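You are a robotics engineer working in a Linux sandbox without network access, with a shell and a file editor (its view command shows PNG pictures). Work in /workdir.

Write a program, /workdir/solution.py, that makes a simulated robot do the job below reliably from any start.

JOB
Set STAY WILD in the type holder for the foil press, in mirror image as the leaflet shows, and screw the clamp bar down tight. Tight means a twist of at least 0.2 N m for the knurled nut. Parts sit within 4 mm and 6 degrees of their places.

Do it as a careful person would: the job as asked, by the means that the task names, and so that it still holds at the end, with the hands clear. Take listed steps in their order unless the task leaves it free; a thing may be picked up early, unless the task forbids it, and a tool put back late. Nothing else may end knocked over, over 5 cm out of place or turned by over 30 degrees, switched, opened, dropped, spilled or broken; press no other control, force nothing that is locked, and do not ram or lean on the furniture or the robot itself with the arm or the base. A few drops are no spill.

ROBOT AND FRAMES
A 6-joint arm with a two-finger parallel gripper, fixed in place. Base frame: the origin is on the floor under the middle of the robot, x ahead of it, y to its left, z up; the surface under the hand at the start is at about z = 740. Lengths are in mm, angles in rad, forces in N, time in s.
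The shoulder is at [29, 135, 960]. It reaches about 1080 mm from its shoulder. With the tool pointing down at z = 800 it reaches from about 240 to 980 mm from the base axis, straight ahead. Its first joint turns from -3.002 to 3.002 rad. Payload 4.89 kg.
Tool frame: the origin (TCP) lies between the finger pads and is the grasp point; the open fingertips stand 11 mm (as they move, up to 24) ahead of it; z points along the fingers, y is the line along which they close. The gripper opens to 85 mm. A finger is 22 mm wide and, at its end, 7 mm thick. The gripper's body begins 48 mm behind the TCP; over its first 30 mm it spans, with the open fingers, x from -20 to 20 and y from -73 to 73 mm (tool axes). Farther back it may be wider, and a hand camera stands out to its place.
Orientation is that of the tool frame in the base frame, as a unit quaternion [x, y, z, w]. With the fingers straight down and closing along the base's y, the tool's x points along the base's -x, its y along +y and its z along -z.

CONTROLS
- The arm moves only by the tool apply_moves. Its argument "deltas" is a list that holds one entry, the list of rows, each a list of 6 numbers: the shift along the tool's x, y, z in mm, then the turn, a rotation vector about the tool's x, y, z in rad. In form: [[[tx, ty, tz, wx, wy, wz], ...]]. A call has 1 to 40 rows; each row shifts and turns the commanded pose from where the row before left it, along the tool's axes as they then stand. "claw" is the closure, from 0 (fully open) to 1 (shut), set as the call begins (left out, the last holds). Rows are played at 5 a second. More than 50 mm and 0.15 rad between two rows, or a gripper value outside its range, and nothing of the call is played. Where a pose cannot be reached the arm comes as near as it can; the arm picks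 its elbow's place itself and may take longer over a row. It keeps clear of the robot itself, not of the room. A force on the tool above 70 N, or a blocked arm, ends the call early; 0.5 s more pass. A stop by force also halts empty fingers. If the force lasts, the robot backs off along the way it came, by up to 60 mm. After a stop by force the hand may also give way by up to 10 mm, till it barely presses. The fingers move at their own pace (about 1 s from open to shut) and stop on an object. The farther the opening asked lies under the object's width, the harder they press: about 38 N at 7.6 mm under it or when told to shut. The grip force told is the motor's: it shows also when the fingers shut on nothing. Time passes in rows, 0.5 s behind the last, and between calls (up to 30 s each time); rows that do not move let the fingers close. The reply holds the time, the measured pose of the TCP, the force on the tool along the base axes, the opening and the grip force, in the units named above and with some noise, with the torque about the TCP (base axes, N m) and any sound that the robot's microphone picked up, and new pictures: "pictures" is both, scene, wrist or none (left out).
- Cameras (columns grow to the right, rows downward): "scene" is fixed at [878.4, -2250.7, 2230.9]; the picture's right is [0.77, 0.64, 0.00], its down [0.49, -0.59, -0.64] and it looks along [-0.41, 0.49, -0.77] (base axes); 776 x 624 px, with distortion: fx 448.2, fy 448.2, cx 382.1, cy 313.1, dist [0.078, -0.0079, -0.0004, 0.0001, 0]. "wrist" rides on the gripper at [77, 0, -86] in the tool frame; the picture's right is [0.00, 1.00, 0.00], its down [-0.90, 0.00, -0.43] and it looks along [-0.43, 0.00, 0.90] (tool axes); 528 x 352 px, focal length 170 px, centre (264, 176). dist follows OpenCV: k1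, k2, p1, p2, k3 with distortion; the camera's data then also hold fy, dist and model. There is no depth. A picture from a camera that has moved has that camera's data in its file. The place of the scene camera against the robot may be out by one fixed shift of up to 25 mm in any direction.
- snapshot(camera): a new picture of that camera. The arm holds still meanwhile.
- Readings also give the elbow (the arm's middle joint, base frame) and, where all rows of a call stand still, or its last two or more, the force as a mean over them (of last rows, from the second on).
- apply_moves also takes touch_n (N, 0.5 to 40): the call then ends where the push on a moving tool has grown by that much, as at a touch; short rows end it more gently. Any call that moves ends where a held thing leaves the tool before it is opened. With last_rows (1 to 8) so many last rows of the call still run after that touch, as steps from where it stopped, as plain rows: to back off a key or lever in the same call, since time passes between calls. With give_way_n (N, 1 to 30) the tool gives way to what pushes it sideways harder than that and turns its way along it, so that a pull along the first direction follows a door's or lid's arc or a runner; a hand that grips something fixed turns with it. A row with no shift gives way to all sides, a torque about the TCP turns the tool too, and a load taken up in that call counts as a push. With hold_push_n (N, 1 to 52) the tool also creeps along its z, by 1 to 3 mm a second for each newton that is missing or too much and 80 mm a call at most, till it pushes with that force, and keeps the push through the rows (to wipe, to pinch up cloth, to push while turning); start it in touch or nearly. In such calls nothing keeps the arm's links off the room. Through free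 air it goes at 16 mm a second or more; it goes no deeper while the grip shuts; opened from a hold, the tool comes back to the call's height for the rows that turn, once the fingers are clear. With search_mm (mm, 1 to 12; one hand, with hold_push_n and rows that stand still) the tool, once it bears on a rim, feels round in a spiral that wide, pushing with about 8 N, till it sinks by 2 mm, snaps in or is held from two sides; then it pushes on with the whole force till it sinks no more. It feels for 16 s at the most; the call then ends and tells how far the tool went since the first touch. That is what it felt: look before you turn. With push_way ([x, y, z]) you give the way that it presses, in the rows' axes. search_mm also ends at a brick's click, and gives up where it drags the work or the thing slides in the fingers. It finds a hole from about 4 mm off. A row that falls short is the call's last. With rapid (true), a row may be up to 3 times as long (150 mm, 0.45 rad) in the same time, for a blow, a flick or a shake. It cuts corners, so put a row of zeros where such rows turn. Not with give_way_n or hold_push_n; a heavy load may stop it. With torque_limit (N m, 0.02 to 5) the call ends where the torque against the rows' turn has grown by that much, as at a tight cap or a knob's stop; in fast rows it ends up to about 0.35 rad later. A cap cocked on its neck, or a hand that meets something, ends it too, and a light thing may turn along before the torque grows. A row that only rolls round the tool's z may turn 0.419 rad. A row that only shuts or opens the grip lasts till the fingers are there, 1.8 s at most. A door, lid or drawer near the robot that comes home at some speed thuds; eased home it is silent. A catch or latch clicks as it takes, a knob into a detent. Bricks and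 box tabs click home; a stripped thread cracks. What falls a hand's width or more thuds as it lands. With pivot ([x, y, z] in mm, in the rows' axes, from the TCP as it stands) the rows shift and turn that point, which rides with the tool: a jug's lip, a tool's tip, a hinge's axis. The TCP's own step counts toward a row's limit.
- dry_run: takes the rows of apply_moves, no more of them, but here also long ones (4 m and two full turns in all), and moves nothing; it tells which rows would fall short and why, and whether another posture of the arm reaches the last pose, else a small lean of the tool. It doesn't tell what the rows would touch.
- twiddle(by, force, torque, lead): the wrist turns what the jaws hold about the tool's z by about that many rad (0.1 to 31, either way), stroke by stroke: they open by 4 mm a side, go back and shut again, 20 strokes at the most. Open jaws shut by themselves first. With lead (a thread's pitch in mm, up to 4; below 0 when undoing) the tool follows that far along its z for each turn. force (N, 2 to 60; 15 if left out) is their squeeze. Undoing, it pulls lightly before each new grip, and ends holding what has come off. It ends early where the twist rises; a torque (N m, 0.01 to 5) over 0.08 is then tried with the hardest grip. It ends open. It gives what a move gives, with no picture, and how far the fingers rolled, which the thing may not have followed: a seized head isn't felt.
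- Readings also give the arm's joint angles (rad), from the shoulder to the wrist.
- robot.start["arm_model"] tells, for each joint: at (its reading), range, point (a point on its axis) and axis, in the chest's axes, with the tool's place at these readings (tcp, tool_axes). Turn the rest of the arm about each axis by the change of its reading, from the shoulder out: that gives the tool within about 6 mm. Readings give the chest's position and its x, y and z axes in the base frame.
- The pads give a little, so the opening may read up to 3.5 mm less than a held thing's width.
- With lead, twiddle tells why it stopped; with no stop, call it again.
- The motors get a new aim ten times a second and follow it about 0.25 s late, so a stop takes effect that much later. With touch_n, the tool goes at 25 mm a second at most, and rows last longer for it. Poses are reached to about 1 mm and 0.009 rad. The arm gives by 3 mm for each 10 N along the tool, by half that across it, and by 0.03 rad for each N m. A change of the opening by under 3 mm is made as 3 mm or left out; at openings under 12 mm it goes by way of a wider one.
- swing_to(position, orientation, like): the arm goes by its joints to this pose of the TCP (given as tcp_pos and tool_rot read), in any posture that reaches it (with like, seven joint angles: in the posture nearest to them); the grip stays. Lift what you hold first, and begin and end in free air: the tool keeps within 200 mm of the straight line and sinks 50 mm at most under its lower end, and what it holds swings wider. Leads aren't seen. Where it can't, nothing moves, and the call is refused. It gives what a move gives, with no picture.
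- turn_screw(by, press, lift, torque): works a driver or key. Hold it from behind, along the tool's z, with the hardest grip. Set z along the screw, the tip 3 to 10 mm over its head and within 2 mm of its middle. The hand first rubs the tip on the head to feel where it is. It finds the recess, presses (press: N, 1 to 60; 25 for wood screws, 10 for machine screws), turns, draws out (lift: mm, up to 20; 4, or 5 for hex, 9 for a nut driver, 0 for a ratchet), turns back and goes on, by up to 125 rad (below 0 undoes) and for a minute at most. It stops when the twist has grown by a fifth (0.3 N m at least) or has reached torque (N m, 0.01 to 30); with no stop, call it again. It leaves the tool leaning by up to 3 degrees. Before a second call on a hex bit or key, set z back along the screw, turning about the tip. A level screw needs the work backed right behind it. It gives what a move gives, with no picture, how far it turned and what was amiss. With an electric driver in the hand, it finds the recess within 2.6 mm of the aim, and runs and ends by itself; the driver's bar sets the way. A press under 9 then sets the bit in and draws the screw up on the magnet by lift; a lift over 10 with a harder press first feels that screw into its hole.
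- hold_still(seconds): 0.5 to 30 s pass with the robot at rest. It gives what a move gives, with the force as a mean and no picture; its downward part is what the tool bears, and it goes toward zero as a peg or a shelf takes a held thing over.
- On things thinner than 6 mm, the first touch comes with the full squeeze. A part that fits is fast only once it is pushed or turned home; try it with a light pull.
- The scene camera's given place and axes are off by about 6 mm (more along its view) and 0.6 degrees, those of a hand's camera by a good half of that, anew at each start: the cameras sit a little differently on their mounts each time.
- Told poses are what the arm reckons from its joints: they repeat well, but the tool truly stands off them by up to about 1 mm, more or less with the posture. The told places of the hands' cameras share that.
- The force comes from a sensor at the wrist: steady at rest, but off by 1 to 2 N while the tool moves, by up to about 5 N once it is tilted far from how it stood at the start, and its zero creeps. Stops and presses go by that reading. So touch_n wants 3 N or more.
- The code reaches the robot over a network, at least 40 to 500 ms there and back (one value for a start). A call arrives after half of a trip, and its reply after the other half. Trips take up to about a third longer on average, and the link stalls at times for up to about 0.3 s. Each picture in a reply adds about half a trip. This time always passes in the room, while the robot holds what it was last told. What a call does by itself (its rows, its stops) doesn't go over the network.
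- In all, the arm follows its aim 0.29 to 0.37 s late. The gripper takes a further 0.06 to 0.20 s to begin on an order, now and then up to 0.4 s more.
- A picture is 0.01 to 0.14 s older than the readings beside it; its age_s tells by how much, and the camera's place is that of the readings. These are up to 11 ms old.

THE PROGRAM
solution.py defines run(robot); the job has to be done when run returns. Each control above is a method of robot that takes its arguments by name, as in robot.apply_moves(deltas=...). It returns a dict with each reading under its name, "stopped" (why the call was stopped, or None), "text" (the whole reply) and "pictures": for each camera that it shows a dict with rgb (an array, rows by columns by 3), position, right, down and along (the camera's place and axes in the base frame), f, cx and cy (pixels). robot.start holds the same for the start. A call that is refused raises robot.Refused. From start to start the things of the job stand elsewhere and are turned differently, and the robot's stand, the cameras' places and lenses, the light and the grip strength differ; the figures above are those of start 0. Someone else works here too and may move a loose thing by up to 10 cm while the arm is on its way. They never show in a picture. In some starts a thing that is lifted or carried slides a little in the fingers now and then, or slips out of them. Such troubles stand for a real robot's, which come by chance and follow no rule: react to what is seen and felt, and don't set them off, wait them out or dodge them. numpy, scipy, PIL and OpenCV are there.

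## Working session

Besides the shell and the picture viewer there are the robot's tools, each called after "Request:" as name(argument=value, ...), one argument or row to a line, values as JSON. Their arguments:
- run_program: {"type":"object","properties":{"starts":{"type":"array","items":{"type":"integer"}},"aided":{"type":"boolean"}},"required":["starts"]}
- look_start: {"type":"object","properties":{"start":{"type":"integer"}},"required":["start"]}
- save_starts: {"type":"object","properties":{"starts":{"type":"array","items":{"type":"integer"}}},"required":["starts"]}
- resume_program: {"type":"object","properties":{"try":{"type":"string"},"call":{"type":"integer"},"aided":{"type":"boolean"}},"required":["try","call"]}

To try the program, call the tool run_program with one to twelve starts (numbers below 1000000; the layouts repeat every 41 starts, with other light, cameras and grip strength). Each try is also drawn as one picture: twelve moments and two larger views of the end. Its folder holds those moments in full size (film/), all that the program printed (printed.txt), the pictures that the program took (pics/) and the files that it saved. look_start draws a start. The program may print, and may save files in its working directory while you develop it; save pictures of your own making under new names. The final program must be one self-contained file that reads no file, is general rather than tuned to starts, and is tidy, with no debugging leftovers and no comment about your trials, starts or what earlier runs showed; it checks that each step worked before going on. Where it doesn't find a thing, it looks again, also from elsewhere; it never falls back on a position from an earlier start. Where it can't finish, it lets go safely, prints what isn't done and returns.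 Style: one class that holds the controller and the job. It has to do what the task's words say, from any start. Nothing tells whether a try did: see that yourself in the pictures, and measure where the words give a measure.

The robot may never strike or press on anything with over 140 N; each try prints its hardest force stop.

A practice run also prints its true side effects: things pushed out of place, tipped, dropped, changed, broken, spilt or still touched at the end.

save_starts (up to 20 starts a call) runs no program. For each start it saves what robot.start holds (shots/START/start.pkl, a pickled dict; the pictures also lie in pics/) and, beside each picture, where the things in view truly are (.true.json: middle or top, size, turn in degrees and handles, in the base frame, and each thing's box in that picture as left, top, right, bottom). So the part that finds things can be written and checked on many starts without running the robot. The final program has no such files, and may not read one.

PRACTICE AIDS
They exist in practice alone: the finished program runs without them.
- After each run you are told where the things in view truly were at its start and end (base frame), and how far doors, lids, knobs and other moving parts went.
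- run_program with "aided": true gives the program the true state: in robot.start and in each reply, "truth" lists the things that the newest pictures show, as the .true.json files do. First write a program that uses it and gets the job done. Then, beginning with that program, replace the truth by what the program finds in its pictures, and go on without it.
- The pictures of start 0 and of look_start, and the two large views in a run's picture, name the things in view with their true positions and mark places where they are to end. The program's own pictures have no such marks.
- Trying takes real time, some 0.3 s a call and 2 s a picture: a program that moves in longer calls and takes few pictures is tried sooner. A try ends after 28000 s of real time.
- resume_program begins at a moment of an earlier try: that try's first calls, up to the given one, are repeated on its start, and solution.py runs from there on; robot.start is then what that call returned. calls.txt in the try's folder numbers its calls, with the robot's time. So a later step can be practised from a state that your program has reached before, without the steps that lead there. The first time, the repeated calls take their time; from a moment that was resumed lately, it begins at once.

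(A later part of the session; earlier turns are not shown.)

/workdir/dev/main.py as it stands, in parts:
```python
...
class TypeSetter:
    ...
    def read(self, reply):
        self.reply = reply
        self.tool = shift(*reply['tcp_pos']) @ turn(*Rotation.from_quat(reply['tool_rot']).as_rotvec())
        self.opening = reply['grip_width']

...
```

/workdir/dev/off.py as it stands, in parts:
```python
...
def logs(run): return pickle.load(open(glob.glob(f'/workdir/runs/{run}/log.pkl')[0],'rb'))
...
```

```bash
cd /workdir; cat dev/src/b_models.py
```

```text
# ---------------------------------------------------------------- models of the things

def glyph_mask(letter, scale=8):
    """A block's raised letter as seen from above; rows run along y, and both axes start at -20 mm."""
    def mirrored(half):
        return half + [(-x, y) for x, y in reversed(half)]

    def pixels(points):
        return np.round((np.asarray(points) + 20) * scale).astype(np.int32)

    def bowl(radii):
        return ring(radii, 25, (2.2, -4.1), np.pi / 2, 1.54 * np.pi).tolist()

    low, high = -15.6, 7.5
    star = [(0, -5.2) + radius * heading(np.pi * (0.5 + k / 5))[:2] for k, radius in enumerate((11.5, 5.1) * 5)]
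    outlines = {
        'T': [mirrored([(2.35, low), (2.35, 2.8), (8.7, 2.8), (8.7, high)])],
        'A': [mirrored([(3.7, -11.5), (5.2, low), (10.3, low), (2.5, high)]), mirrored([(2.1, -6.7), (0, 0.2)])],
        'Y': [mirrored([(2.4, low), (2.4, -6.2), (9.8, high), (4.3, high), (0, -0.9)])],
        '*': [star],
        'W': [mirrored([(0, -1.7), (3.2, low), (8, low), (13.3, high), (8.8, high), (5.6, -6), (2.6, high)])],
        'I': [mirrored([(5.2, low), (5.2, -11), (2.4, -11), (2.4, 2.6), (5.2, 2.6), (5.2, high)])],
        'L': [[(-7.2, low), (7.2, low), (7.2, high), (2.5, high), (2.5, -10.8), (-7.2, -10.8)]],
        'D': [bowl((11.2, 11.6)) + [(9.2, low), (9.2, high)], bowl((6.3, 6.8)) + [(4.7, -10.9), (4.7, 2.7)]],
    }
    mask = np.zeros((40 * scale, 40 * scale), np.uint8)
    if letter in outlines:
        return cv2.fillPoly(mask, [pixels(outline) for outline in outlines[letter]], 1)
    spine = np.vstack([ring((5.7, 4.6), 24, (0, 0.6), 2.6, -np.pi / 2),
                       ring((5.7, 4.6), 24, (0, -8.6), np.pi / 2, 5.85)])
    return cv2.polylines(mask, [pixels(spine)], False, 1, round(4.7 * scale))


def glyph_edges(letter, scale=8):
    """Points on a letter's outline, and the directions that lead into the letter."""
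    mask = glyph_mask(letter, scale)
    contours, _ = cv2.findContours(mask, cv2.RETR_LIST, cv2.CHAIN_APPROX_NONE)
    column, row = np.vstack([contour[::2 * scale, 0] for contour in contours]).T
    rise_y, rise_x = np.gradient(cv2.GaussianBlur(mask.astype(np.float32), (0, 0), scale / 2))
    return np.c_[column, row] / scale - 20, unit(np.c_[rise_x[row, column], rise_y[row, column]])


def circle_edges(radius, count, centre=(0, 0)):
    return ring(radius, count, centre), ring(1, count)


def make_shape(boxes, margin, colour=ANY, coloured=1, spacing=None, marks=(), **more):
    """A rigid thing made of boxes (x0, x1, y0, y1, z0, z1), with sample points on its edges.

    The first `coloured` boxes stand out in the channel `colour`. A mark is an outline on a level
    face: (points, directions in which its channel rises, height, channel).
    """
    boxes = np.array(boxes, float).reshape(-1, 3, 2).transpose(0, 2, 1)
    rows = []
    for box, axis, i, j in itertools.product(boxes if spacing else (), range(3), range(2), range(2)):
        for value in spread(box[0, axis], box[1, axis], spacing):
            point = np.roll([value, box[i, (axis + 1) % 3], box[j, (axis + 2) % 3]], axis)
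            rows.append([*point, *np.eye(3)[axis], 0, 0, 0, colour])
    for points, rises, height, channel in marks:
        rows += [[*p, height, -r[1], r[0], 0, *r, 0, channel] for p, r in zip(points, rises)]
    rows = np.array(rows).reshape(-1, 10)
    return SimpleNamespace(boxes=boxes, margin=margin, coloured=coloured, points=rows[:, :3], tangents=rows[:, 3:6],
                           rises=rows[:, 6:9], channels=rows[:, 9].astype(int), **more)


@lru_cache(None)
def block_shape(letter, width=None):
    """A type block: its head carries the letter, its toe points along +y. Without a letter it is blank."""
    half = (width or WIDTH[letter]) / 2
    marks = [(*glyph_edges(letter), BLOCK_HEIGHT, BRIGHT)] if letter else []
    grips = [(shift(0, -4, 10), 28, patch(-half, half, -2, 10)),
             (shift(0, -4, 10) @ turn(z=np.pi / 2), 2 * half, patch(-14, 14, -10, 10)),
             (shift(0, -4, 11.5) @ turn(x=np.pi / 2), 23, patch(3 - half, half - 3, -11, 11))]
    rests = [shift(), shift(z=half) @ turn(y=np.pi / 2), shift(z=half) @ turn(y=-np.pi / 2)]
    return make_shape([(-half, half, -18, 10, 0, 20), (-half, half, 10, 18, 0, 8)], 2.0, BRASS, 2, 3.0, marks,
                      grips=grips, rests=rests, leans=(0,), middle=np.array([0, -2, 10.0]))


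BAR = make_shape([(-126, 126, -12.5, 12.5, 0, BAR_HEIGHT)], 2.0, BLUE, 1, 5.0,
                 [(*circle_edges(3.5, 12, (x, 0)), BAR_HEIGHT, BRIGHT) for x in (-STUD_X, STUD_X)],
                 grips=[(shift(z=4), 25, patch(-30, 30, -4, 4))], rests=[shift()],
                 leans=(0, -0.1, 0.1, -0.2, 0.2), middle=np.array([0, 0, 4.0]))
NUT = make_shape([(-12, 12, -6, 6, 8, 20.8), (-6, 6, -12, 12, 8, 20.8), (-9, 9, -9, 9, 8, 20.8), (-7, 7, -7, 7, 0, 8)],
                 2.5, marks=[(*circle_edges(12.3, 32), NUT_HEIGHT, ANY), (*circle_edges(3.2, 12), NUT_HEIGHT - 1, BRIGHT)],
                 grips=[(shift(z=14.5) @ turn(z=yaw), 25, patch(-4, 4, -6.5, 6.5)) for yaw in np.arange(6) * np.pi / 6],
                 rests=[shift(), shift(z=12.5) @ turn(y=np.pi / 2)], leans=(0,), middle=np.array([0, 0, 12.0]))
HOLDER = make_shape([(-130, 130, -33.2, POCKET_FRONT, FLOOR, RAIL_TOP), (-130, 130, -35, 35, 0, FLOOR),
                     (-130, -POCKET_END, POCKET_FRONT, POCKET_BACK, FLOOR, LEDGE_TOP),
                     (POCKET_END, 130, POCKET_FRONT, POCKET_BACK, FLOOR, LEDGE_TOP),
                     (-130, 130, POCKET_BACK, 35, FLOOR, LEDGE_TOP)], 0.5, RED, 1, 4.0)
STUDS = make_shape([(x - 3, x + 3, STUD_Y - 3, STUD_Y + 3, 0, STUD_TOP) for x in (-STUD_X, STUD_X)], 1.5)
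BOARD = make_shape([(-131, 131, -101, 101, 0, BOARD_HEIGHT)], 1.5)
TOTE = make_shape([(-125, 125, -230, 230, 0, TOTE_HEIGHT), (-100, 100, -205, 205, 0, 115)], 3.0)
LEAFLET = make_shape([(-210, 210, 0, 306, -170, 0)], 6.0)
TABLE_TOP = make_shape([(-3000, 3000, -3000, 3000, -50, 0)], 1.5)
LUMP = make_shape([(-22, 22, -22, 22, 0, 38)], 2.0)


def make_part(shape, pose, name=None):
    return SimpleNamespace(shape=shape, pose=pose, name=name)


def middle_of(part):
    return carry(part.pose, part.shape.middle[None])[0]


# ---------------------------------------------------------------- model of the hand

def camera_mount():
    return shift(77.2, 0, -86.2) @ turn(y=-0.4468) @ turn(z=np.pi / 2)


def tip_ahead(opening):
    """How far the fingertips stand ahead of the TCP."""
    return -33.15 + np.sqrt(57.15 ** 2 - (opening / 2 - 6.2) ** 2)


def hand_prisms(opening):
    """The fingers and the palm in the tool's frame, each as its half width in x and its outline in y, z."""
    y, z, share = opening / 2, tip_ahead(opening), opening / FULL_OPENING
    finger = [(11, [(y, z), (y + 7, z), (y + 7, z - 38), (y, z - 38)]),
              (8, [(y + 7, z - 3), (y + 12, z - 5), (y + 14, z - 38), (y + 7, z - 38)]),
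              (14, [(y + 1, z - 38), (y + 22, z - 35), (y + 29, z - 42), (y + 29, z - 50), (y + 1, z - 50)]),
              (20, [(y + 1, z - 44), (y + 28, z - 46), (63 + 8 * share, -62 - 20 * share), (55, -88), (8, -88),
                    (4, -60)])]
    return ([(half, np.array(outline) * (side, 1)) for half, outline in finger for side in (1, -1)]
            + [(20, np.array([(-25, -47), (25, -47), (42, -85), (-42, -85)]))])


@lru_cache(None)
def hand_balls(opening):
    """The hand, its camera and the wrist as balls (x, y, z, radius)."""
    balls = [(88, 0, -97, 24), (58, 0, -105, 20), (-40, -10, -94, 24), (-40, 10, -94, 24),
             (0, 0, -110, 42), (0, 0, -150, 44), (0, 0, -195, 50), (0, 0, -245, 55)]
    for half, outline in hand_prisms(opening):
        spacing, radius = (5.5, 0) if half < 12 else (13, 3)
        for start, end in zip(outline, np.roll(outline, 1, 0)):
            steps = np.linspace(start, end, int(np.ceil(length(end - start) / spacing)), endpoint=False)
            across = np.linspace(-half, half, round(2 * half / spacing) + 1)
            balls += [(x, y, z, radius) for x in across for y, z in steps]
    return np.array(balls)


def project(lens, points):
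    """Pixels of points that are given in the camera's frame."""
    return points[..., :2] / np.maximum(points[..., 2:], 8) * lens.f + lens.centre


def free_pixels(lens, camera_in_tool, opening):
    """How far each pixel is from the hand and from the picture's border."""
    free = np.zeros(lens.size, np.uint8)
    free[1:-1, 1:-1] = 1
    for half, outline in hand_prisms(opening):
        corners = np.array([(x, y, z) for x in (-half, half) for y, z in outline])
        pixels = project(lens, carry(inverse(camera_in_tool), corners))
        cv2.fillConvexPoly(free, cv2.convexHull(np.round(pixels).astype(np.int32)), 0)
    return cv2.distanceTransform(free, cv2.DIST_L2, 3)


# ---------------------------------------------------------------- pictures and maps

def sample(image, pixels):
    pixels = np.atleast_2d(pixels).astype(np.float32)
    if pixels.ndim == 2:
        return sample(image, pixels[:, None])[:, 0]
    return cv2.remap(image, pixels, None, cv2.INTER_LINEAR)


def channels_of(rgb):
    return np.log(rgb + 6) @ CHANNELS.T


def ramp(values, low, high):
    return np.clip((values - low) / (high - low), 0, 1)


def edge_strength(rgb):
    logs = np.log(rgb + 10)
    return np.sqrt((cv2.Sobel(logs, -1, 1, 0) ** 2 + cv2.Sobel(logs, -1, 0, 1) ** 2).mean(-1, keepdims=True)) / 8


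def peaks(image, floor, distance):
    """The local maxima above a floor as (column, row), strongest first, that keep a distance from each other."""
    rows, columns = np.nonzero((image == cv2.dilate(image, np.ones((5, 5)))) & (image > floor))
    found = []
    for k in np.argsort(-image[rows, columns]):
        peak = np.array([columns[k], rows[k]], float)
        if all(length(peak - other) > distance for other in found):
            found.append(peak)
    return found


def match_pattern(frame, pattern, half_turn=False):
    """The best level pose of a pattern on a map, and its score.

    frame is the pose of the map's first pixel. The pattern lists (layer, points, weight): the
    mean of the layer over the points counts with that weight.
    """
    radius = int(max(length(points).max() for _, points, _ in pattern) / MAP_PIXEL / 2) + 2
    layers = {id(layer): cv2.pyrDown(layer) for layer, _, _ in pattern}

    def turned(points, angle):
        return points @ turn(z=angle)[:2, :2].T / MAP_PIXEL

    def loss(values):
        return -sum(weight * sample(layer, values[:2] + turned(points, values[2] / 50)).mean()
                    for layer, points, weight in pattern)

    starts = []
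    for angle in np.arange(0, np.pi if half_turn else 2 * np.pi, np.radians(3)):
        kernels = {key: np.zeros((2 * radius + 1,) * 2, np.float32) for key in layers}
        for layer, points, weight in pattern:
            column, row = np.round(turned(points, angle) / 2 + radius).astype(int).T
            np.add.at(kernels[id(layer)], (row, column), weight / len(points))
        scores = sum(cv2.filter2D(layers[key], -1, kernels[key], borderType=cv2.BORDER_CONSTANT) for key in layers)
        _, score, _, (column, row) = cv2.minMaxLoc(scores)
        starts.append((score, 2.0 * column, 2.0 * row, 50 * angle))
    start = np.array(max(starts)[1:])
    best = minimize(loss, start, method='Nelder-Mead',
                    options=dict(initial_simplex=start + 2 * np.eye(4, 3), xatol=0.1, fatol=1e-3))
    return frame @ shift(*best.x[:2] * MAP_PIXEL) @ turn(z=best.x[2] / 50), -best.fun
```

```bash
cd /workdir; cat dev/src/c_core.py
```

```text
class TypeSetter:
    """The controller and the job."""

    def __init__(self, robot):
        self.robot = robot
        self.shoulder = np.add(robot.start['chest position'], robot.start['arm_model']['point'][0])
        self.mount_error = np.eye(4)
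        self.white = np.zeros(len(CHANNELS))
        self.furniture = [make_part(TABLE_TOP, shift(z=TABLE), 'table')]
        self.holder = None
        self.parts = []
        self.held = None
        self.read(robot.start)
        self.lens = self.picture_of(robot.start).lens

    # ------------------------------------------------------------ moving

    def read(self, reply):
        self.reply = reply
        self.tool = shift(*reply['tcp_pos']) @ turn(*Rotation.from_quat(reply['tool_rot']).as_rotvec())
        self.opening = reply['grip_width']

    def posture(self, tool):
        """For poses of the tool: the first joint's angle, the reach that is left, and the last joint's angle."""
        across, along = tool[..., :3, 0], tool[..., :3, 2]
        wrist = tool[..., :3, 3] - 242 * along - self.shoulder
        swing = np.arctan2(wrist[..., 1], wrist[..., 0]) - np.arcsin(134 / np.maximum(length(wrist[..., :2]), 134))
        link = unit(np.cross(along, heading(swing + np.pi / 2)))
        forearm_end = wrist - 100 * link
        slack = 817 - np.hypot((forearm_end * heading(swing)).sum(-1), forearm_end[..., 2])
        roll = np.arctan2((np.cross(across, link) * along).sum(-1), -(link * across).sum(-1))
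        return swing, slack, roll

    def reachable(self, tool, spare=4.0):
        _, slack, roll = self.posture(tool)
        return (slack > spare) & (np.abs(roll) < 2.95)

    def bearing(self, point):
        return np.arctan2(point[1] - self.shoulder[1], point[0] - self.shoulder[0])

    def line(self, start, end, step):
        """Poses on a straight way, which rolls the hand the way round that its last joint allows."""
        (swing, _, roll), (end_swing, _, end_roll) = self.posture(start), self.posture(end)
        spin = end_roll - roll - (end_swing - swing)
        lean = twist(end @ inverse(start @ turn(z=spin)))[3:]
        way = end[:3, 3] - start[:3, 3]
        count = int(np.ceil(max(length(way) / step, (abs(spin) + length(lean)) / 0.14, 1e-3)))
        return [placed(turn(*lean * share) @ start @ turn(z=spin * share), start[:3, 3] + share * way)
                for share in np.arange(1, count + 1) / count]

    def move(self, *stops, step=45.0, opening=None, look=False, **options):
        """Moves through some poses and eases into the last. Returns a picture from there if asked to look."""
        poses = [self.tool]
        for stop in stops:
            poses += self.line(poses[-1], stop, step)
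        rows = [twist(inverse(a) @ b) for a, b in zip(poses, poses[1:])]
        if rows and (length(rows[-1][:3]) > 6 or length(rows[-1][3:]) > 0.03):
            poses[-1:-1] = [poses[-2] @ untwist(rows[-1] * share) for share in (0.6, 0.87, 0.97)]
            rows = [twist(inverse(a) @ b) for a, b in zip(poses, poses[1:])]
        rows = [row.tolist() for row in rows] + [[0.0] * 6] * (look or not rows)
        if opening is not None:
            options['claw'] = float(np.clip(1 - opening / FULL_OPENING, 0, 1))
        for first in range(0, len(rows), 40):
            pictures = 'wrist' if look and first + 40 >= len(rows) else 'none'
            self.read(self.robot.apply_moves(deltas=[rows[first:first + 40]], pictures=pictures, **options))
            if self.reply['stopped']:
                break
        return self.picture() if look else None

    def feel(self, target, step=4.0, force=4.0, **options):
        """Moves slowly to a pose, and tells whether something was touched on the way."""
        self.move(target, step=step, touch_n=force, **options)
        return bool(self.reply['stopped'])

    # ------------------------------------------------------------ keeping clear

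    def obstacles(self, *but):
        fixtures = [self.holder, make_part(STUDS, self.holder.pose, 'studs')] if self.holder else []
        return [part for part in self.furniture + fixtures + self.parts if not any(part is other for other in but)]

    def clearance(self, balls, obstacles, enough=20.0):
        """The least gap between balls (x, y, z, radius) and obstacles, beyond the obstacles' margins."""
        gap = enough
        for part in obstacles:
            centres, boxes = carry(inverse(part.pose), balls[:, :3]), part.shape.boxes
            bounds = np.array([[boxes[:, 0].min(0), boxes[:, 1].max(0)]])
            near = box_distance(centres, bounds) - balls[:, 3] - part.shape.margin < gap
            if near.any():
                gap = min(gap, (box_distance(centres[near], boxes) - balls[near, 3]).min() - part.shape.margin)
        return gap

    def swept(self, tools, opening, load=None):
        """The hand at some poses, with what it carries, as balls in the base frame."""
        balls = hand_balls(round(opening))
        if load:
            balls = np.vstack([balls, np.c_[carry(load.pose, load.shape.points), np.zeros(len(load.shape.points))]])
        centres = carry(np.array(tools), balls[:, :3]).reshape(-1, 3)
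        return np.c_[centres, np.tile(balls[:, 3], len(tools))]

    def route(self, target, opening):
        """Stops on the way to a pose that keep the hand and its load clear of everything known."""
        def aside(tool, height, pull):
            inwards = -pull * heading(self.bearing(tool[:3, 3]))
            return shift(*inwards + max(0, height - tool[2, 3]) * UP) @ tool

        def gap(tools):
            return self.clearance(self.swept(tools, opening, self.held), obstacles)

        obstacles = self.obstacles()
        wanted = min(8, gap([self.tool]) - 1, gap([target]) - 1)
        low, top = sorted((self.tool[2, 3], target[2, 3]))
        best = None
        for rise, pull in sorted(itertools.product((low - top, 0, 25, 60, 110, 170), (0, 40, 100, 180)),
                                 key=lambda way: max(way[0], -1) + 0.5 * way[1]):
            stops = [aside(self.tool, top + rise, pull), aside(target, top + rise, pull), target]
            stops = [stop for stop in stops[:2] if min(apart(stop, end)[0] for end in (self.tool, target)) > 1] + [target]
            tools = [tool for start, end in zip([self.tool] + stops, stops) for tool in self.line(start, end, 12)]
            merit = min(gap(tools) - wanted, self.posture(np.array(tools))[1].min())
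            if best is None or merit > best[0]:
                best = merit, stops
            if merit >= 0:
                break
        return best[1]

    def travel(self, target, opening=None, look=False):
        """Goes to a pose in free air by a clear route."""
        widest = max(self.opening, opening or 0)
        if opening is not None and self.clearance(self.swept([self.tool], widest), self.obstacles()) < 0:
            self.move(shift(z=40) @ self.tool)
        return self.move(*self.route(target, widest), opening=opening, look=look)

    # ------------------------------------------------------------ seeing

    def picture_of(self, reply):
        shot = reply['pictures']['wrist']
        lens = SimpleNamespace(f=shot['f'], centre=np.array([shot['cx'], shot['cy']]) - 0.5, size=shot['rgb'].shape[:2])
        axes = Rotation.from_matrix(np.stack([shot['right'], shot['down'], shot['along']], 1))
        camera = shift(*shot['position']) @ turn(*axes.as_rotvec())
        free = free_pixels(lens, camera_mount() @ self.mount_error, self.opening)
        return SimpleNamespace(rgb=shot['rgb'].astype(np.float32), lens=lens, camera=camera, free=free, tool=self.tool)

    def picture(self):
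        if 'wrist' not in (self.reply.get('pictures') or {}):
            self.read(self.robot.apply_moves(deltas=[[[0.0] * 6]], pictures='wrist'))
        return self.picture_of(self.reply)

    def camera(self, picture):
        return picture.camera @ self.mount_error

    def colours(self, rgb):
        """The colour channels along the first axis, with the table's grey as zero."""
        return np.moveaxis(channels_of(rgb) - self.white, -1, 0).astype(np.float32)

    def unhidden(self, eye, points, covers):
        """Which points no part hides from the eye."""
        seen = np.ones(len(points), bool)
        for part in covers:
            local = carry(inverse(part.pose), np.vstack([eye, points]))
            seen &= ray_entry(local[0], local[1:] - local[0], part.shape.boxes + [[0.15], [-0.15]]).min(1) > 1
        return seen

    def measure_edges(self, picture, part, reach, covers, creases):
        """Seeks a part's edges in a picture, up to reach pixels from where its pose puts them."""
        shape, camera = part.shape, self.camera(picture)
        view = inverse(camera) @ part.pose
        eye = inverse(view)[:3, 3]
        points = carry(view, shape.points)
        pixels = project(picture.lens, points)
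        marked = shape.rises.any(1)
        index = np.flatnonzero((points[:, 2] > 20) & (sample(picture.free, pixels) > 3 + reach / 2)
                               & (~marked | (unit(eye - shape.points)[:, 2] > 0.25)))
        index = index[self.unhidden(camera[:3, 3], carry(part.pose, shape.points[index]), [part, *covers])]
        points, pixels, marked = points[index], pixels[index], marked[index]
        along = unit(project(picture.lens, points + 0.1 * shape.tangents[index] @ view[:3, :3].T) - pixels)
        normals = along[:, ::-1] * (1, -1)

        def coloured(at):
            rays = np.c_[(at - picture.lens.centre) / picture.lens.f, np.ones(len(at))] @ view[:3, :3]
            entry = ray_entry(eye, rays, shape.boxes)
            return 1.0 * (np.isfinite(entry.min(1)) & (entry.argmin(1) < shape.coloured))

        rises = project(picture.lens, points + 0.1 * shape.rises[index] @ view[:3, :3].T) - pixels
        sides = np.where(marked, np.sign((rises * normals).sum(1)),
                         coloured(pixels + 0.3 * normals) - coloured(pixels - 0.3 * normals))
        sides *= shape.channels[index] != ANY
        use = (sides != 0) | marked | creases
        if not use.any():
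            return None
        index, points, pixels, along, normals, sides, marked = (
            values[use] for values in (index, points, pixels, along, normals, sides, marked))

        offsets = np.arange(-reach - 1.5, reach + 1.6, 0.5)
        probes = pixels[:, None] + offsets[:, None] * normals[:, None]
        profiles = sum(sample(picture.rgb, probes + side * along[:, None]) for side in (-0.6, 0.6)) / 2
        contrast = length(profiles[:, 4:] - profiles[:, :-4]) / (profiles.mean((1, 2)) + 20)[:, None]
        levels = (np.log(profiles + 6) * CHANNELS[shape.channels[index], None]).sum(-1) * sides[:, None]
        signed = np.sqrt(contrast * np.maximum(levels[:, 4:] - levels[:, :-4], 0))
        response = np.where(sides[:, None] != 0, signed, 0.6 * contrast)
        before, here, after = response[:, :-2], response[:, 1:-1], response[:, 2:]
        offsets = offsets[3:-3]
        crests = here * (here >= before) * (here > after)
        best = np.arange(len(index)), (crests * np.exp(-0.7 * (offsets / reach) ** 2)).argmax(1)
        bend = np.minimum(before[best] - 2 * here[best] + after[best], -1e-6)
        slopes = np.c_[normals, -(normals * points[:, :2]).sum(1) / points[:, 2]] * picture.lens.f / points[:, 2:]
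        turned = slopes @ view[:3, :3]
        return SimpleNamespace(
            misses=offsets[best[1]] + np.clip(0.25 * (before[best] - after[best]) / bend, -0.25, 0.25),
            weights=ramp(crests[best], 0.05, 0.25), marked=marked, crease=(sides == 0) & ~marked,
            slopes=np.c_[turned, np.cross(shape.points[index], turned), -slopes, -np.cross(points, slopes)])

    def fit(self, part, pictures, give, reaches=(4, 2.5, 1.5, 1.5), covers=(), creases=False, calibrate=False):
        """The part with its pose fitted to pictures, and with the share of its edges that they bear out.

        give says how far each degree of freedom may stray. To calibrate, the camera's mount is fitted too.
        """
        fitted = make_part(part.shape, part.pose, part.name)
        fitted.support = fitted.mark_support = fitted.crease_support = fitted.count = 0
        mount_give = np.repeat([5, 0.01], 3) if calibrate else np.full(6, 1e-6)
        stiffness = np.r_[give, mount_give] ** -2.0
        for reach in reaches:
            found = [self.measure_edges(picture, fitted, reach, covers, creases) for picture in pictures]
            found = [edges for edges in found if edges]
            if not found:
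                break
            misses, weights, marked, crease, slopes = (np.concatenate([getattr(edges, key) for edges in found])
                                                       for key in ('misses', 'weights', 'marked', 'crease', 'slopes'))
            strayed = np.r_[twist(inverse(part.pose) @ fitted.pose), twist(self.mount_error) * calibrate]
            step = np.zeros(12)
            for _ in range(3):
                trust = weights * np.where(crease, 0.3, 1) / (1 + (3 * (misses - slopes @ step) / reach) ** 2)
                step = np.linalg.solve(slopes.T * trust @ slopes + np.diag(stiffness),
                                       slopes.T @ (trust * misses) - stiffness * strayed)
            fitted.pose = fitted.pose @ untwist(step[:6])
            if calibrate:
                self.mount_error = self.mount_error @ untwist(step[6:])
            agree = weights * np.exp(-((misses - slopes @ step) / 0.9) ** 2)
            fitted.count = (~crease).sum()
            fitted.support, fitted.mark_support, fitted.crease_support = (
                agree[some].sum() / (some.sum() + 3) for some in (~crease, marked, crease))
        return fitted
```

```bash
cd /workdir; cat dev/src/d_survey.py dev/src/e_spots.py; cat dev/build.sh dev/tail.py dev/off.py dev/d1.py dev/t6.py
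```

```text
    # ------------------------------------------------------------ mapping the table

    def overlook(self, bearing, radius, height):
        """A picture of the table, taken at a bearing and a radius from the arm's first joint."""
        camera = pointing_down(bearing + np.pi) @ turn(y=-0.25) @ camera_mount()
        position = self.shoulder * (1, 1, 0) + radius * heading(bearing) + (TABLE + height) * UP
        return self.travel(placed(camera, position) @ inverse(camera_mount()), FULL_OPENING, look=True)

    def map_frame(self, bearing):
        return shift(*self.shoulder[:2], TABLE) @ turn(z=bearing) @ shift(300, -MAP_SIZE[0] * MAP_PIXEL / 2)

    def top_view(self, pictures, frame, height, slant=1.7, prepare=None):
        """The median of pictures that are laid flat onto a level some height above the table."""
        rows, columns = np.indices(MAP_SIZE) * MAP_PIXEL
        grid = carry(frame, np.dstack([columns, rows, np.full(MAP_SIZE, height)])).astype(np.float32)
        layers = []
        for picture in pictures:
            camera = self.camera(picture).astype(np.float32)
            rays = grid - camera[:3, 3]
            points = rays @ camera[:3, :3]
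            pixels = project(picture.lens, points)
            layer = sample(picture.rgb, pixels)
            layer = prepare(layer) if prepare else layer
            layer[(sample(picture.free, pixels) < 7) | (length(rays[..., :2]) > -slant * rays[..., 2])] = np.nan
            layers.append(layer)
        layers = np.sort(layers, 0)
        middle = np.maximum(np.isfinite(layers).sum(0, keepdims=True) - 1, 0) // 2
        return np.nan_to_num(np.take_along_axis(layers, middle, 0)[0])

    def match_rail(self, pictures, bearing):
        frame = self.map_frame(bearing)
        red = ramp(self.colours(self.top_view(pictures, frame, RAIL_TOP, slant=2.5))[RED], 0.35, 0.7)
        flanks = np.vstack([patch(-130, 130, 11, 21), patch(-130, 130, -21, -11)])
        ends = np.vstack([patch(138, 165, -5, 5), patch(-165, -138, -5, 5)])
        return match_pattern(frame, [(red, patch(-128, 128, -3, 3), 1), (red, flanks, -1), (red, ends, -0.5)], True)

    def find_rail(self):
        """Looks round until the holder's red rail lies ahead, and returns the rail's pose."""
        first = self.bearing(self.tool[:3, 3])
        for offset in (0, 0.6, -0.6, 1.2, -1.2, 1.8, -1.8):
            bearing = np.clip(first + offset, -2.4, 2.4)
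            for _ in range(3):
                rail, score = self.match_rail([self.overlook(bearing, 540, 420)], bearing)
                if score < 0.4:
                    break
                if score > 0.75 and abs(self.bearing(rail[:3, 3]) - bearing) < 0.3:
                    return rail
                bearing = self.bearing(rail[:3, 3])
        raise RuntimeError('the type holder was not found')

    def fit_holder(self, rail, pictures, calibrate):
        """Fits the holder to its rail, on that side of the rail where its other edges show."""
        offset = shift(y=-HOLDER.boxes[0, :, 1].mean())
        sides = [make_part(HOLDER, rail @ turn(z=yaw) @ offset, 'holder') for yaw in (0, np.pi)]
        sides = [self.fit(side, pictures, LEVEL, (9, 6, 4, 2.5, 1.5), calibrate=calibrate) for side in sides]
        sides = [self.fit(side, pictures, LEVEL / 1000, (1.5,), creases=True) for side in sides]
        holder = max(sides, key=lambda side: side.crease_support)
        return self.fit(holder, pictures, LEVEL, (2, 1.5, 1.5), calibrate=calibrate)

    def find_holder(self):
        """Finds the holder, and calibrates the hand camera by looking at it with the hand turned all ways."""
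        for _ in range(3):
            rail = self.find_rail()
            bearing = self.bearing(rail[:3, 3])
            pictures = [self.picture()]
            for k, roll in enumerate(np.radians((-155, -100, -40, 40, 100, 155))):
                position = rail[:3, 3] - 40 * heading(bearing) + (95, 150)[k % 2] * UP
                pictures.append(self.travel(placed(pointing_down(bearing + np.pi + roll), position), look=True))
            holder = self.fit_holder(rail, pictures, calibrate=True)
            if holder.support > 0.6:
                self.holder = holder
                return
            self.mount_error = np.eye(4)
        raise RuntimeError('the type holder could not be measured')

    def match_furniture(self, pictures, frame):
        """The boards, the leaflet and the tote, as far as they show."""
        low, middle, high = (self.colours(self.top_view(pictures, frame, z)) for z in (BOARD_HEIGHT, 26, 58))
        found = []
        wood = ramp(low[BRASS], 0.12, 0.24) + ramp(low[BLUE], 0.3, 0.5)
        around = np.array([point for point in patch(-144, 144, -114, 114, 3) if (np.abs(point) > (132, 102)).any()])
        within = np.array([point for point in patch(-128, 128, -98, 98, 3) if (np.abs(point) > (116, 86)).any()])
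        for _ in range(2):
            pose, score = match_pattern(frame, [(wood, within, 1), (wood, around, -1)], True)
            if score > 0.55:
                found.append(make_part(BOARD, pose, 'board'))
                corners = carry(inverse(frame) @ pose, np.array([(-1, -1, 0), (1, -1, 0), (1, 1, 0), (-1, 1, 0)]) * (125, 95, 0))
                cv2.fillConvexPoly(wood, np.round(corners[:, :2] / MAP_PIXEL).astype(np.int32), 0)

        def stripe(start, end, half):
            return np.vstack([np.linspace(start, end, 60) + (0, side) for side in (-half, 0, half)]) * (1, np.sin(LEAFLET_LEAN))

        red, blue = ramp(middle[RED], 0.3, 0.7), ramp(high[BLUE], 0.3, 0.7)
        pose, score = match_pattern(frame, [
            (red, stripe((8, 30.5), (192, 30.5), 3), 0.3), (red, stripe((-184, 53), (-28, 26), 3), 0.2),
            (blue, stripe((9, 65.5), (192, 65.5), 7), 0.3), (blue, stripe((-176, 80), (-26, 55), 6), 0.2),
            (red, patch(-20, 2, 8, 22), -0.1), (red, patch(198, 220, 8, 22), -0.1)])
        if score > 0.45:
            found.append(make_part(LEAFLET, pose @ turn(x=np.pi / 2 - LEAFLET_LEAN), 'leaflet'))
        self.note('leaflet', score)

        edges = ramp(self.top_view(pictures, frame, TOTE_HEIGHT, 2.2, edge_strength)[..., 0], 0.01, 0.06)
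        cloth = ramp(np.maximum(high[BRASS] - 0.45, -high[RED] - 0.08), 0, 0.15)

        def rim(grow):
            sides = [patch(x, x + 0.1, -200, 200) for x in (-122 - grow, 122 + grow)]
            return np.vstack(sides + [patch(-95, 95, y, y + 0.1) for y in (-227 - grow, 227 + grow)])

        pose, score = match_pattern(frame, [(edges, rim(0), 1), (edges, rim(7), -0.5), (edges, rim(-7), -0.5),
                                            (cloth, patch(-100, 100, -200, 200, 5), 0.7), (cloth, rim(12), -0.7)], True)
        self.note('tote', score)
        if score > 0.3:
            found.append(make_part(TOTE, pose, 'tote'))
        return found

    def note(self, *words):
        pass

    def on_open_table(self, point):
        """Whether a point is within reach and not on the leaflet or in the tote."""
        tall = [part for part in self.furniture if part.shape is TOTE or part.shape is LEAFLET]
        return (330 < length(point[:2] - self.shoulder[:2]) < 1100
                and self.clearance(np.array([[*point[:2], TABLE + 15, 0]]), tall) > 0)

    def ground(self, point):
        """The height of the table or board under a point."""
        boards = [part for part in self.furniture if part.shape is BOARD]
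        return TABLE + BOARD_HEIGHT * (self.clearance(np.array([[*point[:2], TABLE + 4, 0]]), boards) < -2)

    def spots(self, frame, score, floor):
        """The places on the open table where a map peaks."""
        points = [carry(frame, np.r_[peak * MAP_PIXEL, 0][None])[0] for peak in peaks(score, floor, 13)]
        return [np.r_[point[:2], self.ground(point)] for point in points if self.on_open_table(point)]

    def survey(self):
        """Maps the table from a fan of views, and notes where blocks, nuts and the bar seem to lie."""
        bearing = self.bearing(self.holder.pose[:3, 3])
        side = np.copysign(1, self.bearing(self.tool[:3, 3]) - bearing)
        pictures = [self.overlook(bearing + side * offset, 540, 420) for offset in np.linspace(0.9, -0.9, 6)]
        pictures += [self.overlook(bearing + side * offset, 660, 280) for offset in np.linspace(-0.72, 0.72, 7)]
        return self.digest(pictures)

    def digest(self, pictures):
        frame = self.map_frame(self.bearing(self.holder.pose[:3, 3]))
        top = self.top_view(pictures, frame, 22)
        beside = np.vstack([patch(-130, 130, 45, 70), patch(-130, 130, -70, -45)])
        beside = carry(inverse(frame) @ self.holder.pose, np.c_[beside, np.zeros(len(beside))])
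        self.white = np.median(channels_of(sample(top, beside[:, :2] / MAP_PIXEL)), 0)
        self.furniture[1:] = self.match_furniture(pictures, frame)
        colours = self.colours(top)

        blocks = self.spots(frame, cv2.GaussianBlur(ramp(colours[BRASS], 0.5, 0.75), (0, 0), 3.5), 0.3)

        blue = ramp(colours[BLUE], 0.35, 0.7)
        flanks = np.vstack([patch(-126, 126, 17, 27), patch(-126, 126, -27, -17)])
        ends = np.vstack([patch(130, 145, -12, 12), patch(-145, -130, -12, 12)])
        bar, score = match_pattern(frame, [(blue, patch(-124, 124, -10, 10), 1), (blue, flanks, -1), (blue, ends, -0.5)], True)
        self.note('bar', score)

        neutral = 1 - ramp(np.abs(colours[[RED, BRASS, BLUE]]).max(0), 0.12, 0.3)
        wood = ramp(colours[BRASS], 0.12, 0.24)
        radii = length(np.moveaxis(np.indices((23, 23)) - 11, 0, -1)) * MAP_PIXEL

        def mean(layer, inner, outer):
            kernel = ((radii >= inner) & (radii < outer)).astype(np.float32)
            return cv2.filter2D(layer, -1, kernel / kernel.sum())

        edges = ramp(self.top_view(pictures, frame, 25, prepare=edge_strength)[..., 0], 0.005, 0.04)
        hole = ramp(mean(colours[BRIGHT], 6, 10) - mean(colours[BRIGHT], 0, 3), 0, 0.25)
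        nuts = mean(neutral, 0, 10) * (mean(wood, 15, 21) + 0.5 * hole + 0.5 * mean(edges, 0, 14))
        nuts = [(point, sample(nuts, carry(inverse(frame), point[None])[:, :2] / MAP_PIXEL)[0]) for point in self.spots(frame, nuts, 0.3)]
        return blocks, bar, nuts, pictures

    # ------------------------------------------------------------ close looks

    def shows(self, picture, point):
        """Whether a picture shows a point and its surroundings closely, and from above."""
        camera = self.camera(picture)
        ray = camera[:3, 3] - point
        pixel = project(picture.lens, carry(inverse(camera), point[None]))
        return (length(ray) < 215 and ray[2] > 0.72 * length(ray) and sample(picture.free, pixel)[0] > 26
                and self.unhidden(camera[:3, 3], point[None], self.furniture)[0])

    def look_closely(self, point, pictures, count=3):
        """Pictures of a point from different sides: those of the list that show it, and new ones, which join the list."""
        bearing = self.bearing(point)
        lens_free = free_pixels(self.lens, camera_mount(), FULL_OPENING)
        cameras = []
        for roll, lean, height in itertools.product((0, 0.9, -0.9, 1.8, -1.8, 2.7, -2.7), (0, 0.25, 0.5), (140, 175)):
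            camera = turn(z=bearing) @ turn(y=-lean) @ pointing_down(np.pi + roll) @ camera_mount()
            cameras += [placed(camera, point + (*offset, height))
                        for offset in np.vstack([ring(radius, 8, start=bearing, end=bearing + 2 * np.pi) for radius in (35, 75)])]
        views = [SimpleNamespace(camera=camera @ inverse(self.mount_error), lens=self.lens, free=lens_free,
                                 tool=camera @ inverse(camera_mount())) for camera in cameras]
        views = [view for view in views if self.reachable(view.tool, 12) and self.shows(view, point)]

        def direction(view):
            return unit(view.camera[:3, 3] - point)

        def novelty(view, others):
            return min([length(direction(view) - direction(other)) for other in others] + [0.65])

        good = []
        for picture in reversed(pictures):
            if self.shows(picture, point) and novelty(picture, good) > 0.3:
                good.append(picture)
        obstacles = self.obstacles()
        while len(good) < count and views:
            def cost(view):
                distance, angle = apart(self.tool, view.tool)
                return distance / 400 + angle / 2 + length(view.camera[:3, 3] - point) / 100 - 5 * novelty(view, good)

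            views.sort(key=cost)
            while views and self.clearance(self.swept([views[0].tool], FULL_OPENING), obstacles) < 6:
                views.pop(0)
            if views:
                pictures.append(self.travel(views.pop(0).tool, FULL_OPENING, look=True))
                good.append(pictures[-1])
        return good[:count + 1]

#!/bin/bash
cd /workdir/dev; cat src/[a-y]_*.py > main.py; cat main.py tail.py $1 > ../solution.py; python -m py_compile ../solution.py


# ---- development logger
import pickle, time, traceback
class Recorder:
    def __init__(s, robot):
        s._r = robot; s.Refused = robot.Refused; s.log = []; s.start = s._keep('start', {}, robot.start)
    def _keep(s, name, args, reply):
        l = {k: v for k, v in reply.items()}; l['call'] = name; l['args'] = args
        if l.get('pictures'): l['pictures'] = {k: v for k, v in l['pictures'].items() if k == 'wrist'}
        s.log.append(l); return {k: v for k, v in reply.items() if k != 'truth'}
    def __getattr__(s, name):
        return lambda **a: s._keep(name, a, getattr(s._r, name)(**a))
def run(robot):
    np.set_printoptions(precision=2, suppress=True, linewidth=220, legacy='1.25')
    rec = Recorder(robot); out = open('out.txt', 'w')
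    def note(self, *w):
        print('%4d %6.1f' % (len(rec.log) - 1, rec.log[-1]['t']), *[round(float(x), 2) if isinstance(x, (float, np.floating)) else x for x in w], file=out, flush=True)
    TypeSetter.note = note
    J = TypeSetter(rec); t0 = time.process_time()
    try: dev(J)
    except Exception: traceback.print_exc(file=out); print('CRASH', traceback.format_exc()[-300:])
    finally:
        J.note('cpu', time.process_time() - t0); pickle.dump(rec.log, open('log.pkl', 'wb'))
import sys,glob,pickle,time,numpy as np,cv2
from types import SimpleNamespace
src=''.join(open(f).read() for f in sorted(glob.glob('/workdir/dev/src/[a-y]_*.py')))
open('/workdir/dev/main.py','w').write(src)
from main import *
np.set_printoptions(precision=2,suppress=True,linewidth=200)
def logs(run): return pickle.load(open(glob.glob(f'/workdir/runs/{run}/log.pkl')[0],'rb'))
def make(L):
    J=TypeSetter(SimpleNamespace(start=L[0])); J.note=lambda *a:print('  ',*a); return J
def pic(J,l): J.read(l); return J.picture_of(l)
def truth(L):
    T={}
    for l in L:
        for t in l.get('truth') or []: T.setdefault(t['name']+(str(t['centre'][:2]) if 'nut' in t['name'] else ''),t)
    return T
def yaw(T): return np.degrees(np.arctan2(T[1,0],T[0,0]))
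def dev(J):
    J.find_holder(); J.note('holder', J.holder.pose[:3,3], J.holder.support, twist(J.mount_error)*[1,1,1,100,100,100])
    blocks, bar, nuts, _ = J.survey()
    spots = blocks + [p for p, v in nuts[:2]]
    J.parts = [make_part(LUMP, shift(*p)) for p in spots]
    spots.sort(key=lambda p: abs(J.bearing(p) - J.bearing(J.tool[:3,3])))
    pics = []
    for p in spots:
        n = len(pics); g = J.look_closely(p + 12*UP, pics); J.note('spot', p, len(g), len(pics) - n)
from off import *
for s in (1,3,6,9,11,16):
    L=logs(f'007_start{s}'); J=make(L); T=truth(L); P=[pic(J,l) for l in L if l['tag']]
    h=T['type holder']; b=J.bearing(h['centre']); t0=time.time(); J.note=lambda *a:None
    rail,sc=J.match_rail([P[2]],b); J.holder=J.fit_holder(rail,P,True)
    blocks,bar,nuts,_=J.digest(P)
    B=np.array([t['centre'][:2] for n,t in T.items() if 'block' in n]); N=np.array([t['centre'][:2] for n,t in T.items() if 'nut' in n])
    print(s,len(blocks),[round(length(B-p[:2]).min()) for p in blocks],'bar',bar[:2,3]-T['clamp bar']['centre'][:2],'nuts',[(round(length(N-p[:2]).min()),round(float(v),2)) for p,v in nuts[:6]],time.time()-t0)
```

```bash
cd /workdir/dev; cat > t7.py <<'EOF'
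from off import *
L=logs('012_start1')
print(len(L))
for t in L[25]['truth']: print(t)
print(L[25].keys())
print(open('/workdir/runs/012_start1/out.txt').read())
ims=[l['pictures']['wrist']['rgb'] for l in L if l.get('pictures')]
print(len(ims))
ims=ims[21:33]
m=np.vstack([np.hstack(ims[i*3:i*3+3]) for i in range(4)])
cv2.imwrite('m.png',m[...,::-1])
EOF
python t7.py; ls ../runs/012_start1 ../runs/012_start1/* | head -40; ls ../start0/pics
```

```text
45
{'name': 'type holder', 'centre': [544.0, 544.0, 761.0], 'size': [260.0, 70.0, 43.0], 'yaw': -124.0, 'tilt': 0, 'foot_top_z': [740.0, 783.0]}
{'name': 'letter t type block', 'centre': [784.0, 226.0, 760.0], 'size': [20.0, 36.0, 23.0], 'yaw': -139.0, 'tilt': 0, 'foot_top_z': [748.0, 771.0]}
{'name': 'letter a type block', 'centre': [703.0, 415.0, 760.0], 'size': [23.0, 36.0, 23.0], 'yaw': -32.0, 'tilt': 0, 'foot_top_z': [748.0, 771.0]}
{'name': 'letter y type block', 'centre': [253.0, 817.0, 760.0], 'size': [22.0, 36.0, 23.0], 'yaw': 69.0, 'tilt': 0, 'foot_top_z': [748.0, 771.0]}
{'name': 'star type block', 'centre': [316.0, 773.0, 760.0], 'size': [25.0, 36.0, 23.0], 'yaw': 140.0, 'tilt': 0, 'foot_top_z': [748.0, 771.0]}
{'name': 'letter w type block', 'centre': [195.0, 776.0, 760.0], 'size': [30.0, 36.0, 23.0], 'yaw': 147.0, 'tilt': 0, 'foot_top_z': [748.0, 771.0]}
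{'name': 'letter i type block', 'centre': [724.0, 295.0, 760.0], 'size': [13.0, 36.0, 23.0], 'yaw': -117.0, 'tilt': 0, 'foot_top_z': [748.0, 771.0]}
{'name': 'letter d type block', 'centre': [302.0, 647.0, 758.0], 'size': [21.0, 36.0, 23.0], 'yaw': -27.0, 'tilt': 21, 'foot_top_z': [739.0, 776.0]}
{'name': 'clamp bar', 'centre': [815.0, 371.0, 760.0], 'size': [252.0, 25.0, 8.0], 'yaw': -57.0, 'tilt': 0, 'foot_top_z': [756.0, 764.0]}
{'name': 'type board', 'centre': [335.0, 768.0, 744.0], 'size': [260.0, 200.0, 8.0], 'yaw': -45.0, 'tilt': 0, 'foot_top_z': [740.0, 748.0]}
{'name': 'small yellow t-shirt', 'centre': [98.0, 958.0, 775.0], 'corners': [[217.0, 909.0, 754.0], [200.0, 996.0, 746.0], [-20.0, 976.0, 751.0], [-9.0, 921.0, 748.0]], 'top_z': 853.0, 'own_corners': [[48.0, 898.0, 745.0], [92.0, 956.0, 745.0], [205.0, 922.0, 745.0], [6.0, 973.0, 745.0]], 'lies_open': 0.21, 'neck': [175.0, 1001.0, 749.0]}
{'name': 'shirt tote', 'centre': [182.0, 1023.0, 770.0], 'size': [250.0, 460.0, 60.0], 'yaw': -45.0, 'tilt': 0, 'foot_top_z': [740.0, 800.0]}
{'name': 'small green t-shirt', 'centre': [250.0, 1102.0, 776.0], 'corners': [[352.0, 1067.0, 755.0], [279.0, 1212.0, 751.0], [129.0, 1096.0, 747.0], [232.0, 1011.0, 747.0]], 'top_z': 847.0, 'own_corners': [[243.0, 1084.0, 765.0], [262.0, 1094.0, 745.0], [221.0, 1158.0, 745.0], [341.0, 1045.0, 752.0]], 'lies_open': 0.2, 'neck': [296.0, 1144.0, 745.0]}
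dict_keys(['stopped', 'text', 't', 'tcp_pos', 'tool_rot', 'wrist_force', 'wrist_torque', 'grip_width', 'finger_force', 'joint angles', 'elbow', "joints allow a turn about the tool's z of", 'chest position', 'chest axes', 'truth', 'pictures', 'call', 'args'])
   8   32.9 holder [544.5  542.53 740.  ] 0.78 [ 0.01 -0.74 -3.79 -0.05  0.12 -0.43]
  21   74.1 leaflet 0.66
  21   74.1 tote 0.75
  21   74.1 bar 1.0
  24   90.9 spot [192.46 766.88 740.  ] 3 3
  26   95.7 spot [253.85 808.58 748.  ] 3 2
  28  100.5 spot [312.88 766.58 748.  ] 3 2
  30  106.5 spot [305.6  644.35 740.  ] 3 2
  32  115.2 spot [442.96 846.15 740.  ] 3 2
  35  124.6 spot [504.63 732.05 740.  ] 3 3
  38  132.7 spot [697.15 407.2  748.  ] 3 3
  39  136.7 spot [732.46 383.69 748.  ] 3 1
  41  142.1 spot [717.63 295.03 748.  ] 3 2
  43  147.3 spot [820.82 248.44 748.  ] 3 2
  44  150.4 spot [779.57 226.28 748.  ] 3 1
  44  150.4 cpu 10.53

45
../runs/012_start1/calls.txt
../runs/012_start1/film.png
../runs/012_start1/log.pkl
../runs/012_start1/out.txt
../runs/012_start1/printed.txt
../runs/012_start1/solution.py

../runs/012_start1:
calls.txt
film
film.png
log.pkl
out.txt
pics
printed.txt
solution.py

../runs/012_start1/film:
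00_0s.png
01_15s.png
02_30s.png
03_45s.png
04_57s.png
05_68s.png
06_74s.png
07_91s.png
08_107s.png
09_122s.png
10_140s.png
11_151s.png

../runs/012_start1/pics:
000_scene.json
000_scene.png
000_wrist.json
000_wrist.png
001_wrist.json
001_wrist.png
002_wrist.json
002_wrist.png
000_scene.json
000_scene.png
000_wrist.json
000_wrist.png
```

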